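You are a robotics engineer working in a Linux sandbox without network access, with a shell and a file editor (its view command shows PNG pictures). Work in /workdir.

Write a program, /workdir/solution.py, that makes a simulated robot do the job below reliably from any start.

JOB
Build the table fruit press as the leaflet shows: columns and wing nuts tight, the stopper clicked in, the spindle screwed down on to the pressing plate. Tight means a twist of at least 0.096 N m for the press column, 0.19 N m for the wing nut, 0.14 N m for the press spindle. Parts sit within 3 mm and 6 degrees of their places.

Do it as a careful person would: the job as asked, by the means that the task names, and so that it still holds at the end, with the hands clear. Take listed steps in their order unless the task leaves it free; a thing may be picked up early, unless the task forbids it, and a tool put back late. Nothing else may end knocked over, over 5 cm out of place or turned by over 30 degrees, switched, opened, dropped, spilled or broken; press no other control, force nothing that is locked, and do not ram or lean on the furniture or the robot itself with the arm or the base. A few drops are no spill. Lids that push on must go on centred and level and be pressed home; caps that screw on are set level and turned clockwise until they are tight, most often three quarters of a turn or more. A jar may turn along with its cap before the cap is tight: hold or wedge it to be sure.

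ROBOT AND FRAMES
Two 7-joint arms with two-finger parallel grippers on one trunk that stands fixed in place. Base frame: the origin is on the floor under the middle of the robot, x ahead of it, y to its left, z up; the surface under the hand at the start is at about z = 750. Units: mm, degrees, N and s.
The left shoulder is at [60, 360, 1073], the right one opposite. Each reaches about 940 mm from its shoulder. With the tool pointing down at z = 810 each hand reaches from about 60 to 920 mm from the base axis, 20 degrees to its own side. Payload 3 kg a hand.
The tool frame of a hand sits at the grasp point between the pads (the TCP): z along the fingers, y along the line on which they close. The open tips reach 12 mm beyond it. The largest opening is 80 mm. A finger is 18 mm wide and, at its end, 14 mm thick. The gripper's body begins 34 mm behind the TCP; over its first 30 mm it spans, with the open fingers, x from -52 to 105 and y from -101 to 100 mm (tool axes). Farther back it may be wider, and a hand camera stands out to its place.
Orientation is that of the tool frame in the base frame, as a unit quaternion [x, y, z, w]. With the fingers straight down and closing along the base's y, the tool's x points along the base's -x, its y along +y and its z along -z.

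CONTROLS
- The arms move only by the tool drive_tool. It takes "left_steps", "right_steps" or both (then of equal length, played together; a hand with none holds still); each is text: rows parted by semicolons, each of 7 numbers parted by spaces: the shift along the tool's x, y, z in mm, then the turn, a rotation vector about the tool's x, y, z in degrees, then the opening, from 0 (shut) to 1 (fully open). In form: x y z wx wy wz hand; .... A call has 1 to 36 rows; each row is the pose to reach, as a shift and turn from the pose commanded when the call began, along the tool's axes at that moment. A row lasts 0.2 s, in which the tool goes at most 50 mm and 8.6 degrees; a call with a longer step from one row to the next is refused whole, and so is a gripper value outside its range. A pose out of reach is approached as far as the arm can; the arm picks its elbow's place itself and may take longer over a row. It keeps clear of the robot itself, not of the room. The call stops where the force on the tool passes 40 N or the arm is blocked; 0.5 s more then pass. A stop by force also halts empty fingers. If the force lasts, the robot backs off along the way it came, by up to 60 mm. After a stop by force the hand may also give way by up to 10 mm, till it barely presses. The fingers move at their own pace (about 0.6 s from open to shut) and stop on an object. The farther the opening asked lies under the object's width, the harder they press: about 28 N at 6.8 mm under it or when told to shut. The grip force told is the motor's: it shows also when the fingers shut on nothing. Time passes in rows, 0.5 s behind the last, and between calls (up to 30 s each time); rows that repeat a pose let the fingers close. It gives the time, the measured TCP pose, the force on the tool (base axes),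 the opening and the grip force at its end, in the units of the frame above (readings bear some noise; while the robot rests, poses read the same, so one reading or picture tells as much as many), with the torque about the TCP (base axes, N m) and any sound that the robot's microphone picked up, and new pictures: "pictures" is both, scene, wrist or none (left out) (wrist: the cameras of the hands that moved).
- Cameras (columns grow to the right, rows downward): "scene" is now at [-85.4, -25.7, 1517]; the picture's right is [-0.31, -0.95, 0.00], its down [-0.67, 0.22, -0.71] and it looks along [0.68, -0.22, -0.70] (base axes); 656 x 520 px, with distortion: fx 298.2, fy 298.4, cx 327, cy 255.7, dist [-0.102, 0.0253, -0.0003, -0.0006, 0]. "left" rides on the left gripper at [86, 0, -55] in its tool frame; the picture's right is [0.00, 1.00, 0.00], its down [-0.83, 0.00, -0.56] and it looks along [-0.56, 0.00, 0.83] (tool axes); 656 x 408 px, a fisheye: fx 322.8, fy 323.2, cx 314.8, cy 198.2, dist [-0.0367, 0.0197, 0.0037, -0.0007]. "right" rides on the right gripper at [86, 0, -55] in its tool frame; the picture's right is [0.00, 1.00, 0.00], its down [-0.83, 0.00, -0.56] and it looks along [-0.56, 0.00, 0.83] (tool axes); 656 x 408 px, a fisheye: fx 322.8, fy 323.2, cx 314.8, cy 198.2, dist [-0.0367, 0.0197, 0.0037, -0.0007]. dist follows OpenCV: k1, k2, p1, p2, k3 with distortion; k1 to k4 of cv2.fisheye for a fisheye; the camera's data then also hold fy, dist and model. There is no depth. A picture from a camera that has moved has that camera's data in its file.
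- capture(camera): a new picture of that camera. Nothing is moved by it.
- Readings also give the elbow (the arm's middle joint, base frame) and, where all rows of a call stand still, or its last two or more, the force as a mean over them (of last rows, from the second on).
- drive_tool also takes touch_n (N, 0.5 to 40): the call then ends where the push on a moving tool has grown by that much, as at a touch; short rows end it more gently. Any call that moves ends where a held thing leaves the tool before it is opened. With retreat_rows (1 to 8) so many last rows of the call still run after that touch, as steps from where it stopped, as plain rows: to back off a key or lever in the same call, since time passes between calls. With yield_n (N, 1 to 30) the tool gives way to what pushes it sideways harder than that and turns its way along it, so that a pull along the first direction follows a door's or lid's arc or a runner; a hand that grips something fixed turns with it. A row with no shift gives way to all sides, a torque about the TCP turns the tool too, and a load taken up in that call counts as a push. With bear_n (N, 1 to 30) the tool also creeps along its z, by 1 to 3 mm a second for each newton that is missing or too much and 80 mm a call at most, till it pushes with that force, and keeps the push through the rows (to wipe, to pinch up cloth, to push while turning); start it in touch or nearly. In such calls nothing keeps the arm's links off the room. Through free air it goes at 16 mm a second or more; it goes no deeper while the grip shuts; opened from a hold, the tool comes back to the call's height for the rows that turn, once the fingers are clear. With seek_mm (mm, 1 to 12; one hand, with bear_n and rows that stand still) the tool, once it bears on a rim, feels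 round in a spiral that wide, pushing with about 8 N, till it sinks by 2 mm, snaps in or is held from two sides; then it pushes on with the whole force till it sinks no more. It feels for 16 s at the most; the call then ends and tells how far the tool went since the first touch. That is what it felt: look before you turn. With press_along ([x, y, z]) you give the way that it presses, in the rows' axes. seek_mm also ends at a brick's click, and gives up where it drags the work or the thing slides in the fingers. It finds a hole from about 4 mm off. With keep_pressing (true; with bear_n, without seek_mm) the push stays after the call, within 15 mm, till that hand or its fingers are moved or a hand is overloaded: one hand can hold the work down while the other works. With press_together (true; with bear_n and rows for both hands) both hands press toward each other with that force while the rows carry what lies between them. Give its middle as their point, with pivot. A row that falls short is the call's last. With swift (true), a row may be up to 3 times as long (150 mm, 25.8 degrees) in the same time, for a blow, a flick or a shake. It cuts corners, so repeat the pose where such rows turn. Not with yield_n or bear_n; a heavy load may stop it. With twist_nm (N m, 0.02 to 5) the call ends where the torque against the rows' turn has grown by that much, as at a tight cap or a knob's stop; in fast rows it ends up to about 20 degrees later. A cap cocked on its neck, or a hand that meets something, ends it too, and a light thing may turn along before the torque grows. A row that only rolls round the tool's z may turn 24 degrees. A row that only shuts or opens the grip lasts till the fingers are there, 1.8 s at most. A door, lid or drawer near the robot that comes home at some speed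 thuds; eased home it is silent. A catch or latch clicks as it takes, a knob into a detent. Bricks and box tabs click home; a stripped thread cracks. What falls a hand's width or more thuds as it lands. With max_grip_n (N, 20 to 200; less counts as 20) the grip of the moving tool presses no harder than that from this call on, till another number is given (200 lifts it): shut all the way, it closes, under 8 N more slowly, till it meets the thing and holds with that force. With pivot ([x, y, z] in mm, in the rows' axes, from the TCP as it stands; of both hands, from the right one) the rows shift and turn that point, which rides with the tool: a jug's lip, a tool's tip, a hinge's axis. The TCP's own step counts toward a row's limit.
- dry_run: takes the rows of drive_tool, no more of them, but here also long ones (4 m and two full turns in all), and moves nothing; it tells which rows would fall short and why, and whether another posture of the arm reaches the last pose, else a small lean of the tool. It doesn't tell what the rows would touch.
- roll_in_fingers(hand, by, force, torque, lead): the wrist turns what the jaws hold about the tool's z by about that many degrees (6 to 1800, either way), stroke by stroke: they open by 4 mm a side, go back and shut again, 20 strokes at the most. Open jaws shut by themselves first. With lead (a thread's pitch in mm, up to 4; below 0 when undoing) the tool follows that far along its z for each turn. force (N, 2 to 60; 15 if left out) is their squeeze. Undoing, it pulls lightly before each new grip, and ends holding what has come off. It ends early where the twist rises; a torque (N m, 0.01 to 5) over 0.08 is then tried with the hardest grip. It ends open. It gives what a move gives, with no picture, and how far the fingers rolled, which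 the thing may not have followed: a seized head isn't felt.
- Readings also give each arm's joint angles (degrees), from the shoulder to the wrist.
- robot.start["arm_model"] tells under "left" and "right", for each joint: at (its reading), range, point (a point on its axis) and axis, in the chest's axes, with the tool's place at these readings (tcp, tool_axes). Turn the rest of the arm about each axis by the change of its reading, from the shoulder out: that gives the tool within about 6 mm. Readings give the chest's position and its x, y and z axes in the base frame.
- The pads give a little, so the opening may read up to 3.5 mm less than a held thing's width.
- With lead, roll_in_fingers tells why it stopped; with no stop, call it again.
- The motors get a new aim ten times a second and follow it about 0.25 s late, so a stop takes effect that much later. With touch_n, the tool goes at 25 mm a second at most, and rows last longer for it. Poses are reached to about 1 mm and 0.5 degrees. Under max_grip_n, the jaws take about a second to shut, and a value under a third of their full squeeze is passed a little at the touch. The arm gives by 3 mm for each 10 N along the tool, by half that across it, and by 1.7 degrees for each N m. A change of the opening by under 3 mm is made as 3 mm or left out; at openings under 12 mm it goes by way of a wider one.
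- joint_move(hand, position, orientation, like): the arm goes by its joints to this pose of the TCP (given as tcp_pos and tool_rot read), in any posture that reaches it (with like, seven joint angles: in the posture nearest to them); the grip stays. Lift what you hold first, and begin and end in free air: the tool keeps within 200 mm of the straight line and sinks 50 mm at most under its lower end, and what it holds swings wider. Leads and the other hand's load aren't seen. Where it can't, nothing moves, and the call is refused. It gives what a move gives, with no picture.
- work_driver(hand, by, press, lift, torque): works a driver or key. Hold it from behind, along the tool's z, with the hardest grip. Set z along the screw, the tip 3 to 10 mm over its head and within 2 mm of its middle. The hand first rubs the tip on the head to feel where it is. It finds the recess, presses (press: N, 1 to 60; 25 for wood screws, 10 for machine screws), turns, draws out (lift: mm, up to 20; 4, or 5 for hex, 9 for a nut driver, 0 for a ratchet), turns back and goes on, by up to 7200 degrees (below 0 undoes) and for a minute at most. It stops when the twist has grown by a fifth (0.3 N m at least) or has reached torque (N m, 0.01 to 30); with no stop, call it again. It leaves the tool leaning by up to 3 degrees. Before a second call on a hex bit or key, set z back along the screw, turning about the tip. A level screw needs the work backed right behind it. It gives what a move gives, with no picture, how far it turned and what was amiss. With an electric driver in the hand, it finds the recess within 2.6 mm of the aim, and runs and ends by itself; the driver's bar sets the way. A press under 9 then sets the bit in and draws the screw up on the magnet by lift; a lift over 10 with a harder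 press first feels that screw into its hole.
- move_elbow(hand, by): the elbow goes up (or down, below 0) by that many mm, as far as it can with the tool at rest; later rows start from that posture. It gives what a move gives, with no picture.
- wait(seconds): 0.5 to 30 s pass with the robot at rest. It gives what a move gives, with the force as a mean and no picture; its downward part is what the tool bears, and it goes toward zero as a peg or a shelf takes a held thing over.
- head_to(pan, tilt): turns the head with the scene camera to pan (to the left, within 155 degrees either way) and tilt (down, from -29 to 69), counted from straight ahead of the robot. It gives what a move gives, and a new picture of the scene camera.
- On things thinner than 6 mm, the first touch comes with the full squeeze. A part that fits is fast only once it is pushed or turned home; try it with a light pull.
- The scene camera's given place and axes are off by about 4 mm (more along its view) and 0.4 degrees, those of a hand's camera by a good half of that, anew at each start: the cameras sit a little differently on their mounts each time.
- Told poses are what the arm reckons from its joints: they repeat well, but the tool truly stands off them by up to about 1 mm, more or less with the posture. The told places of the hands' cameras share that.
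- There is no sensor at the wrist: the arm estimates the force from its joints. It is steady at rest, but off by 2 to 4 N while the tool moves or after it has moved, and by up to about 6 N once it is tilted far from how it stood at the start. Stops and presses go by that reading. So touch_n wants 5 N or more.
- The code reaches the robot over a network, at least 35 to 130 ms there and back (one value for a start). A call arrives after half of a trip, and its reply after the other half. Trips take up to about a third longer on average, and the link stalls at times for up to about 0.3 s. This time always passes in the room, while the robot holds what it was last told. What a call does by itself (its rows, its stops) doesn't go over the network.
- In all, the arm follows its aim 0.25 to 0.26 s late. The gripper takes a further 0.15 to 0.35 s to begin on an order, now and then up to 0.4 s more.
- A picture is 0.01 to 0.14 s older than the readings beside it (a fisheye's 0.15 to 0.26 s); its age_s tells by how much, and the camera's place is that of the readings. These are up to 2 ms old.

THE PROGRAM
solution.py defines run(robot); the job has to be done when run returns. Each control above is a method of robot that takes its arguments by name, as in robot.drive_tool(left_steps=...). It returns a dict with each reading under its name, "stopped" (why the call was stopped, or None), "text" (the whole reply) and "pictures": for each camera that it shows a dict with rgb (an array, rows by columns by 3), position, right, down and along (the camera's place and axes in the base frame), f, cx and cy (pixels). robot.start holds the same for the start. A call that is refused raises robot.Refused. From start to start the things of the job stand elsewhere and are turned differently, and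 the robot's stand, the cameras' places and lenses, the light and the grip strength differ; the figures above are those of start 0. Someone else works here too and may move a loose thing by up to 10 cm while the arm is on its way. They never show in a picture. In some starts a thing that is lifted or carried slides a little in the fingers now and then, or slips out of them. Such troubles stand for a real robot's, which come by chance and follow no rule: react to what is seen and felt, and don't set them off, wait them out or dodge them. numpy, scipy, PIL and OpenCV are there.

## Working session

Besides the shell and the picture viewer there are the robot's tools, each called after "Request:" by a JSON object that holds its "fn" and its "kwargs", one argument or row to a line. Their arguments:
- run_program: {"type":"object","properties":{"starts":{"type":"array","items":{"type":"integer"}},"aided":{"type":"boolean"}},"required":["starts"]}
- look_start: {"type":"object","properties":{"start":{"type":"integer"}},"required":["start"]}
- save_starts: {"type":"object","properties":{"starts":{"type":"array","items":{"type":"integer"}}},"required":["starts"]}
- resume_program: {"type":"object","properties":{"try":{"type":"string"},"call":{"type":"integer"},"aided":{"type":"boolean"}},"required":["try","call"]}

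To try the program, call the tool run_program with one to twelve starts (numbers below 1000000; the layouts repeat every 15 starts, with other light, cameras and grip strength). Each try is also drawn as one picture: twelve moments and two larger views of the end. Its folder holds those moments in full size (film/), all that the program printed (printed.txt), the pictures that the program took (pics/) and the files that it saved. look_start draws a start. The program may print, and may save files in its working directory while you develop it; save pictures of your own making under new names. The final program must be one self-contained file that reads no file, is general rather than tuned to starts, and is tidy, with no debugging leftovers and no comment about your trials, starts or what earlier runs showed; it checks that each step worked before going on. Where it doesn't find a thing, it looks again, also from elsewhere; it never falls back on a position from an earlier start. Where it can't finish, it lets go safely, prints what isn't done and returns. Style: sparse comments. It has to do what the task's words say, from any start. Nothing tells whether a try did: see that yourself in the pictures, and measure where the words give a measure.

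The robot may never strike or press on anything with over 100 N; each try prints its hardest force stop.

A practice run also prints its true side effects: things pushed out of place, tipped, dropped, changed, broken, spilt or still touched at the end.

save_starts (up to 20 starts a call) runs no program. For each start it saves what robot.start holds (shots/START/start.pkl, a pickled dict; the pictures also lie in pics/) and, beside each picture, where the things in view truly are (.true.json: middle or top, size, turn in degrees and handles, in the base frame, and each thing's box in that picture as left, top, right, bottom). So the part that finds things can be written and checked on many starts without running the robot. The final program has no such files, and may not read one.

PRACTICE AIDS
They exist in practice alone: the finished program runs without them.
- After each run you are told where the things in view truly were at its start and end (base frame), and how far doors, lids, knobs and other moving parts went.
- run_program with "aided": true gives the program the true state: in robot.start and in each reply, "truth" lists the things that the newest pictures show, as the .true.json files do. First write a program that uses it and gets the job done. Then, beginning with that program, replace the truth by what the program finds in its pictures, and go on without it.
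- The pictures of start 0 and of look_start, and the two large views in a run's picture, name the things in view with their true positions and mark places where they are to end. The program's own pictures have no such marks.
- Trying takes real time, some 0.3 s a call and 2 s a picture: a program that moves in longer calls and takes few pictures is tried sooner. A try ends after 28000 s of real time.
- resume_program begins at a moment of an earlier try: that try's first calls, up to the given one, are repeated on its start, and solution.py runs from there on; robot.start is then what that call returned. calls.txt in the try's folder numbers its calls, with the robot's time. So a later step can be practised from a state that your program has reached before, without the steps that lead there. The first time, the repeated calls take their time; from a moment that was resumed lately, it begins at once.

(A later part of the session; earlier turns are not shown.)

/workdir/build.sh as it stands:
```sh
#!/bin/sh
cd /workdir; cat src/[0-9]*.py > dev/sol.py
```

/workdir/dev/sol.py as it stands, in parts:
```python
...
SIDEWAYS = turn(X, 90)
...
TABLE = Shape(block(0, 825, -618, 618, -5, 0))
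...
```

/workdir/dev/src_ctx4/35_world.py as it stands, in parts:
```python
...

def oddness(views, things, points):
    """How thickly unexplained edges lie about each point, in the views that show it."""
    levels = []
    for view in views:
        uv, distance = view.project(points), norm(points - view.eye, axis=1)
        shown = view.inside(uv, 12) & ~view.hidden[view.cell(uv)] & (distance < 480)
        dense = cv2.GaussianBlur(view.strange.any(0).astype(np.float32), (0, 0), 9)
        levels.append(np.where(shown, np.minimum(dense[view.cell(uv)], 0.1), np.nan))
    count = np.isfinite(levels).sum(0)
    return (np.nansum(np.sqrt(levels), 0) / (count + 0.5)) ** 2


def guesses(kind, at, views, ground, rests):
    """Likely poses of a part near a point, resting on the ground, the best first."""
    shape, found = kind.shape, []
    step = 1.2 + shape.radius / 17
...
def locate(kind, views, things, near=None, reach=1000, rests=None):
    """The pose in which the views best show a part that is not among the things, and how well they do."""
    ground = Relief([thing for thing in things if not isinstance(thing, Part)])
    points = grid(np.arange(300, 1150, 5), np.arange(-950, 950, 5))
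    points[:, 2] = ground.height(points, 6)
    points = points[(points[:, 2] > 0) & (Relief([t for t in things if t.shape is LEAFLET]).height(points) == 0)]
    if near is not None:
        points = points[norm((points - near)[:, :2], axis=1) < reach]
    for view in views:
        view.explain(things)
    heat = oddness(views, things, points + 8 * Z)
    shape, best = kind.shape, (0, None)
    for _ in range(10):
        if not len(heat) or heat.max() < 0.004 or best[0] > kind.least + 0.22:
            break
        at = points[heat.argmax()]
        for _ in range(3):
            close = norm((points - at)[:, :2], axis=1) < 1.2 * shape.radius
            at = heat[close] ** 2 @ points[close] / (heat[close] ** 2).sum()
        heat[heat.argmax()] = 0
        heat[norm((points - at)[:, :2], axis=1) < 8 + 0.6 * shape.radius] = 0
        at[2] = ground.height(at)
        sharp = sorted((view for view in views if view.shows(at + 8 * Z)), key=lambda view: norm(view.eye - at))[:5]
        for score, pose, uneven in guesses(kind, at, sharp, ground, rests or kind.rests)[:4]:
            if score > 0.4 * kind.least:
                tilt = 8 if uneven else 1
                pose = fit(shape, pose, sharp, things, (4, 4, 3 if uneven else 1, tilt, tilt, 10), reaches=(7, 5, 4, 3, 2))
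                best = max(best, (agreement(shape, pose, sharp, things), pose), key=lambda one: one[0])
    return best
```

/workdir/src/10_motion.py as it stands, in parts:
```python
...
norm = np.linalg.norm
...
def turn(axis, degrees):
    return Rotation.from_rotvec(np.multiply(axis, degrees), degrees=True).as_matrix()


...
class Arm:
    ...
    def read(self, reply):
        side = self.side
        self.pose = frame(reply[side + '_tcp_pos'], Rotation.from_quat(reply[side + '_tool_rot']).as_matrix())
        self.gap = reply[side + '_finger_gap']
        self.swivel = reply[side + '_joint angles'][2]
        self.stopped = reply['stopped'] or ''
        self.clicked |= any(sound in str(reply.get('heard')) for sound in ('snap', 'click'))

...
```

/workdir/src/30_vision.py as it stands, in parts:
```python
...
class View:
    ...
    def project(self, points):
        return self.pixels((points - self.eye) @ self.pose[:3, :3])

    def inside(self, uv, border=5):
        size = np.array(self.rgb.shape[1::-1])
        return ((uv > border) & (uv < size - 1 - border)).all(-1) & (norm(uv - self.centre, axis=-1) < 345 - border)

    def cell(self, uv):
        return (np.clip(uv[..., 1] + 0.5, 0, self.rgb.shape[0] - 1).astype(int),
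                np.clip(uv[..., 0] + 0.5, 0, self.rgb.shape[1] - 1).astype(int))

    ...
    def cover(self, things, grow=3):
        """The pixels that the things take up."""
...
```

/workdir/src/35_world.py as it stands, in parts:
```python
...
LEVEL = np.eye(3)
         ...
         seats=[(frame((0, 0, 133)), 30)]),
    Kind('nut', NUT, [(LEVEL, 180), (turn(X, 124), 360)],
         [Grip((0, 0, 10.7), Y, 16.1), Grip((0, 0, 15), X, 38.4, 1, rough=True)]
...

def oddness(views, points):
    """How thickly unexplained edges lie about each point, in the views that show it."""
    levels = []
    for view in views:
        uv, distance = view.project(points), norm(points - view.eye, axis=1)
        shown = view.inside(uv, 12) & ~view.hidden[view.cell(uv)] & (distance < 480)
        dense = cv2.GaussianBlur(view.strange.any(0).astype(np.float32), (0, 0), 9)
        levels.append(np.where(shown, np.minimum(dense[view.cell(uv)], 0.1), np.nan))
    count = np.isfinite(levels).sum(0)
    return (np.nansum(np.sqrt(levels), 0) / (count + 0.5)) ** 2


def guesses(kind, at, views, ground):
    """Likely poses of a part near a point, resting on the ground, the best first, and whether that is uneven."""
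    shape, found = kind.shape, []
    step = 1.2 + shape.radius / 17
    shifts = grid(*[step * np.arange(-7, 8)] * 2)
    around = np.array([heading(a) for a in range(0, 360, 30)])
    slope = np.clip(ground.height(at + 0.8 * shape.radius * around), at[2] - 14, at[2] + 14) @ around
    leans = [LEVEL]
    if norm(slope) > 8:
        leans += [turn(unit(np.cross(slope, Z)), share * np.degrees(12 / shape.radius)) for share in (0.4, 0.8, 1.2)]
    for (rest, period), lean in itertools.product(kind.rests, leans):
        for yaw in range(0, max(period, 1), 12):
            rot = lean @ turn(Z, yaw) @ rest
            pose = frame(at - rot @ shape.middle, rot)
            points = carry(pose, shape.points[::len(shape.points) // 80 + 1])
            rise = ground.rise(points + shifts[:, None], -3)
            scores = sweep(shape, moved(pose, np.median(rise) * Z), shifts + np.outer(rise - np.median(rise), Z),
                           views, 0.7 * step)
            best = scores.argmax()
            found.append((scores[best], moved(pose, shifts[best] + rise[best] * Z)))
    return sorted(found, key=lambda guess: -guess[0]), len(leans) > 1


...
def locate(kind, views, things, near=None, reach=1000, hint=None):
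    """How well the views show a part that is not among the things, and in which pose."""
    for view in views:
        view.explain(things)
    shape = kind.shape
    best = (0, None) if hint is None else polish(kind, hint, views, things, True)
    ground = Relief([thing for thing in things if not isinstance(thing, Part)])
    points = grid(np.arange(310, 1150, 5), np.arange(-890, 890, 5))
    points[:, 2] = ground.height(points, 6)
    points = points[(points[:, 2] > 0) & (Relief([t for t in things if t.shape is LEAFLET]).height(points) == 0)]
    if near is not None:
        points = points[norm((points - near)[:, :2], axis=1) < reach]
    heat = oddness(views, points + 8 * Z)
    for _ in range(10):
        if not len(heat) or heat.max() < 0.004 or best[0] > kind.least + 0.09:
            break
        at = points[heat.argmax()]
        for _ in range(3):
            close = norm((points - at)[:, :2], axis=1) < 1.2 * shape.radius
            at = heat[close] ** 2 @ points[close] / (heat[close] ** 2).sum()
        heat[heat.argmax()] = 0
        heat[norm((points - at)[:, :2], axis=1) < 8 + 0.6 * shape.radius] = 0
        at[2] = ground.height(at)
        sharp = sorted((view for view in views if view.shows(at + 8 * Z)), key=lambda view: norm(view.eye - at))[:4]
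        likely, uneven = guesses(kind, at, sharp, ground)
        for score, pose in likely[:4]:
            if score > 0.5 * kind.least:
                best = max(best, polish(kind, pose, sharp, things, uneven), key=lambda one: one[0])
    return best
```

View /workdir/v.png

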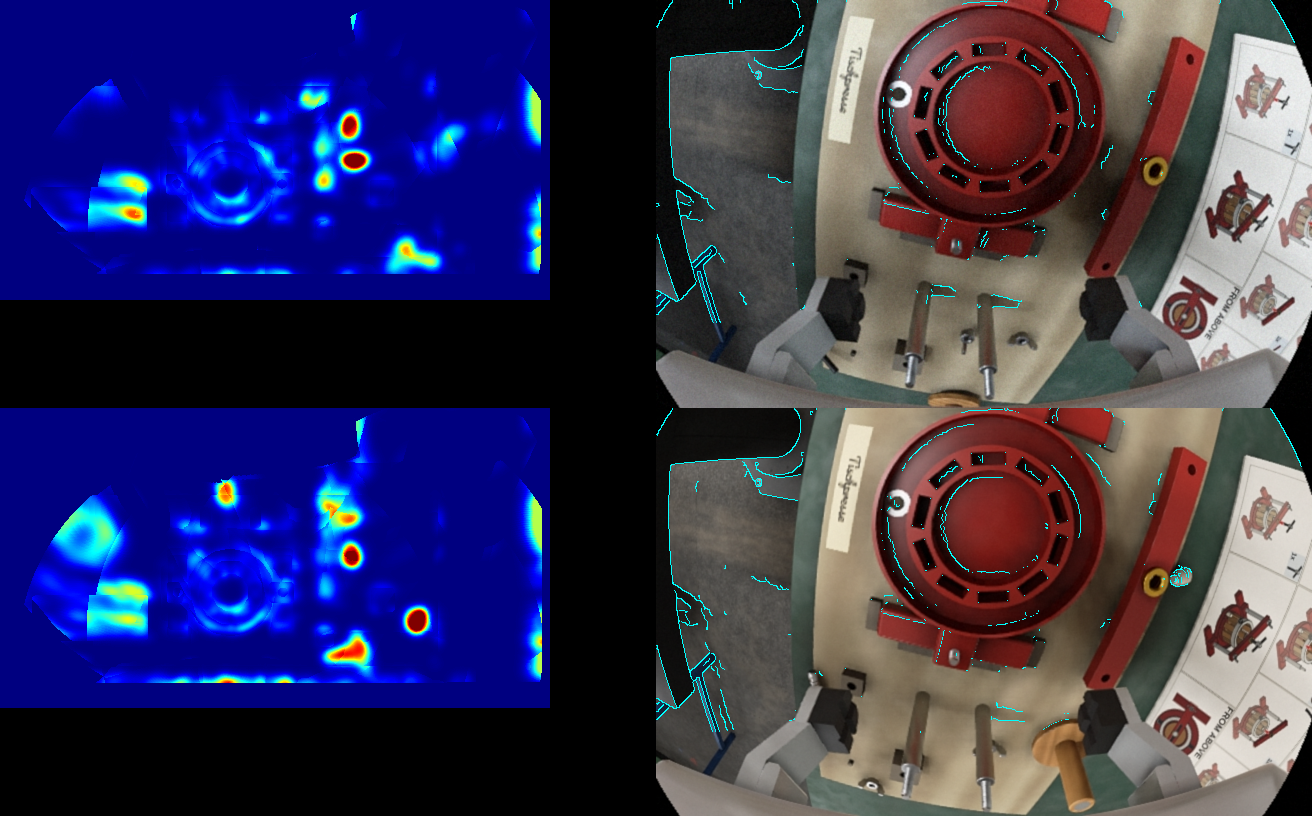

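```bash
cd /workdir; python - <<'E'
p='src/35_world.py'; s=open(p).read()
a=s.index('def oddness'); b=s.index('def guesses')
s=s[:a]+'''def oddness(views, things, points):
    """How thickly unexplained edges lie about each point of the table, in the views that show it."""
    levels = []
    for view in views:
        uv, distance = view.project(points), norm(points - view.eye, axis=1)
        bare = view.cover([thing for thing in things if thing.shape is TABLE], 0) & ~view.hidden
        bare &= ~view.cover([thing for thing in things if isinstance(thing, Part)], 2)
        shown = view.inside(uv, 12) & bare[view.cell(uv)] & (distance < 480)
        dense = cv2.GaussianBlur((view.strange.any(0) & bare).astype(np.float32), (0, 0), 9)
        levels.append(np.where(shown, np.minimum(dense[view.cell(uv)], 0.1), np.nan))
    count = np.isfinite(levels).sum(0)
    return (np.nansum(np.sqrt(levels), 0) / (count + 0.5)) ** 2


'''+s[b:]
s=s.replace("oddness(views, points + 8 * Z)","oddness(views, things, points + 8 * Z)")
s=s.replace("[(LEVEL, 180), (turn(X, 124), 360)]","[(LEVEL, 180), (turn(X, 124), 360), (SIDEWAYS, 360)]")
open(p,'w').write(s)
E
sh build.sh; time python dev/t10.py 1 5 12 7 11 13
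```

```text
1 leaflet [262.24 -35.2  -12.03]
   hoop 0.52 [815.9  263.7  771.91] tilt 2 [(array([ 0.1 , -0.7 , -0.91]), 0)] 2.7s
   plate 0.58 [ 700.05 -491.77  805.93] tilt 14 [(array([-1.05, -0.23,  1.07]), 15)] 4.2s
   spindle 0.32 [ 482.48 -433.77  766.35] tilt 77 [] 12.4s
   stopper 0.26 [ 803.04 -230.54  770.21] tilt 86 [(array([-1.04, -0.46, -0.21]), 85)] 4.4s
   nut 0.33 [ 677.64 -310.75  770.51] tilt 0 [] 1.5s
   nut 0.39 [ 743.19 -300.42  770.16] tilt 0 [] 1.5s
5 leaflet [268.37 110.7  -11.96]
   hoop 0.48 [826.37 233.88 771.33] tilt 1 [(array([ 0.63, -0.88, -0.33]), 0)] 2.7s
   plate 0.51 [ 911.46 -511.19  809.89] tilt 0 [(array([-0.46, -0.81,  1.11]), 0)] 7.5s
   spindle 0.31 [ 890.83 -356.17  770.33] tilt 88 [] 12.8s
   stopper 0.36 [ 750.75 -529.37  770.4 ] tilt 86 [(array([ 0.25,  0.37, -0.4 ]), 85)] 4.4s
   nut 0.35 [ 601.54 -481.48  769.44] tilt 2 [] 5.5s
   nut 0.31 [ 573.24 -378.59  758.14] tilt 90 [] 14.5s
12 leaflet [263.41 -41.11 -11.95]
   hoop 0.53 [752.75 245.2  773.32] tilt 1 [(array([-0.75, -0.2 , -2.32]), 0)] 2.0s
   plate 0.47 [ 793.05 -281.39  809.51] tilt 0 [(array([-0.05,  1.39,  1.49]), 0)] 5.5s
   spindle 0.30 [ 502.64 -290.93  772.51] tilt 86 [] 13.6s
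   stopper 0.28 [ 574.01 -438.08  775.54] tilt 164 [(array([250.99, 388.08,  -8.54]), 125)] 5.5s
   nut 0.39 [ 703.78 -304.5   769.8 ] tilt 0 [] 1.5s
   nut 0.19 [ 572.91 -437.52  771.05] tilt 0 [] 14.3s
7 leaflet [266.58  89.13 -11.97]
   hoop 0.58 [737.15 219.07 771.71] tilt 1 [(array([-0.15, -0.07, -0.71]), 0)] 2.1s
   plate 0.53 [ 722.5  -429.54  810.9 ] tilt 0 [(array([ 0.5 , -0.46,  0.1 ]), 0)] 2.9s
   spindle 0.46 [ 813.41 -295.38  769.27] tilt 88 [] 3.7s
   stopper 0.33 [ 721.25 -283.58  769.79] tilt 86 [(array([0.75, 0.58, 0.21]), 85)] 2.2s
   nut 0.36 [ 683.1  -332.53  770.38] tilt 0 [] 4.4s
   nut 0.30 [ 469.16 -403.49  757.33] tilt 125 [] 16.4s
11 leaflet [264.05 -16.37 -12.02]
   hoop 0.47 [823.2  236.63 770.99] tilt 9 [(array([1.8 , 0.37, 0.01]), 11)] 2.7s
   plate 0.51 [ 721.57 -416.75  810.3 ] tilt 0 [(array([ 1.43, -2.25,  0.7 ]), 0)] 1.6s
   spindle 0.38 [ 817.74 -419.31  767.84] tilt 80 [] 9.0s
   stopper 0.36 [ 584.83 -542.77  757.92] tilt 86 [(array([ 2.17, -1.23,  0.08]), 85)] 2.0s
   nut 0.44 [ 495.83 -266.42  772.85] tilt 0 [] 3.0s
   nut 0.31 [ 515.61 -540.49  758.38] tilt 125 [] 10.1s
13 leaflet [278.2   88.76 -12.03]
   hoop 0.43 [838.09 384.6  768.74] tilt 8 [(array([-0.09,  0.4 , -0.74]), 9)] 2.7s
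   plate 0.60 [ 658.36 -411.47  809.27] tilt 0 [(array([-0.36,  1.47,  1.73]), 0)] 4.3s
   spindle 0.41 [ 848.88 -166.48  771.32] tilt 85 [] 3.1s
   stopper 0.35 [514.17  67.25 757.62] tilt 80 [(array([ 1.83, -1.25,  0.38]), 85)] 2.3s
   nut 0.31 [ 791.33 -260.43  771.41] tilt 0 [] 15.5s
   nut 0.26 [ 518.93 -280.11  756.84] tilt 125 [] 17.8s
real	3m51.800s
user	3m48.424s
sys	0m1.054s
```

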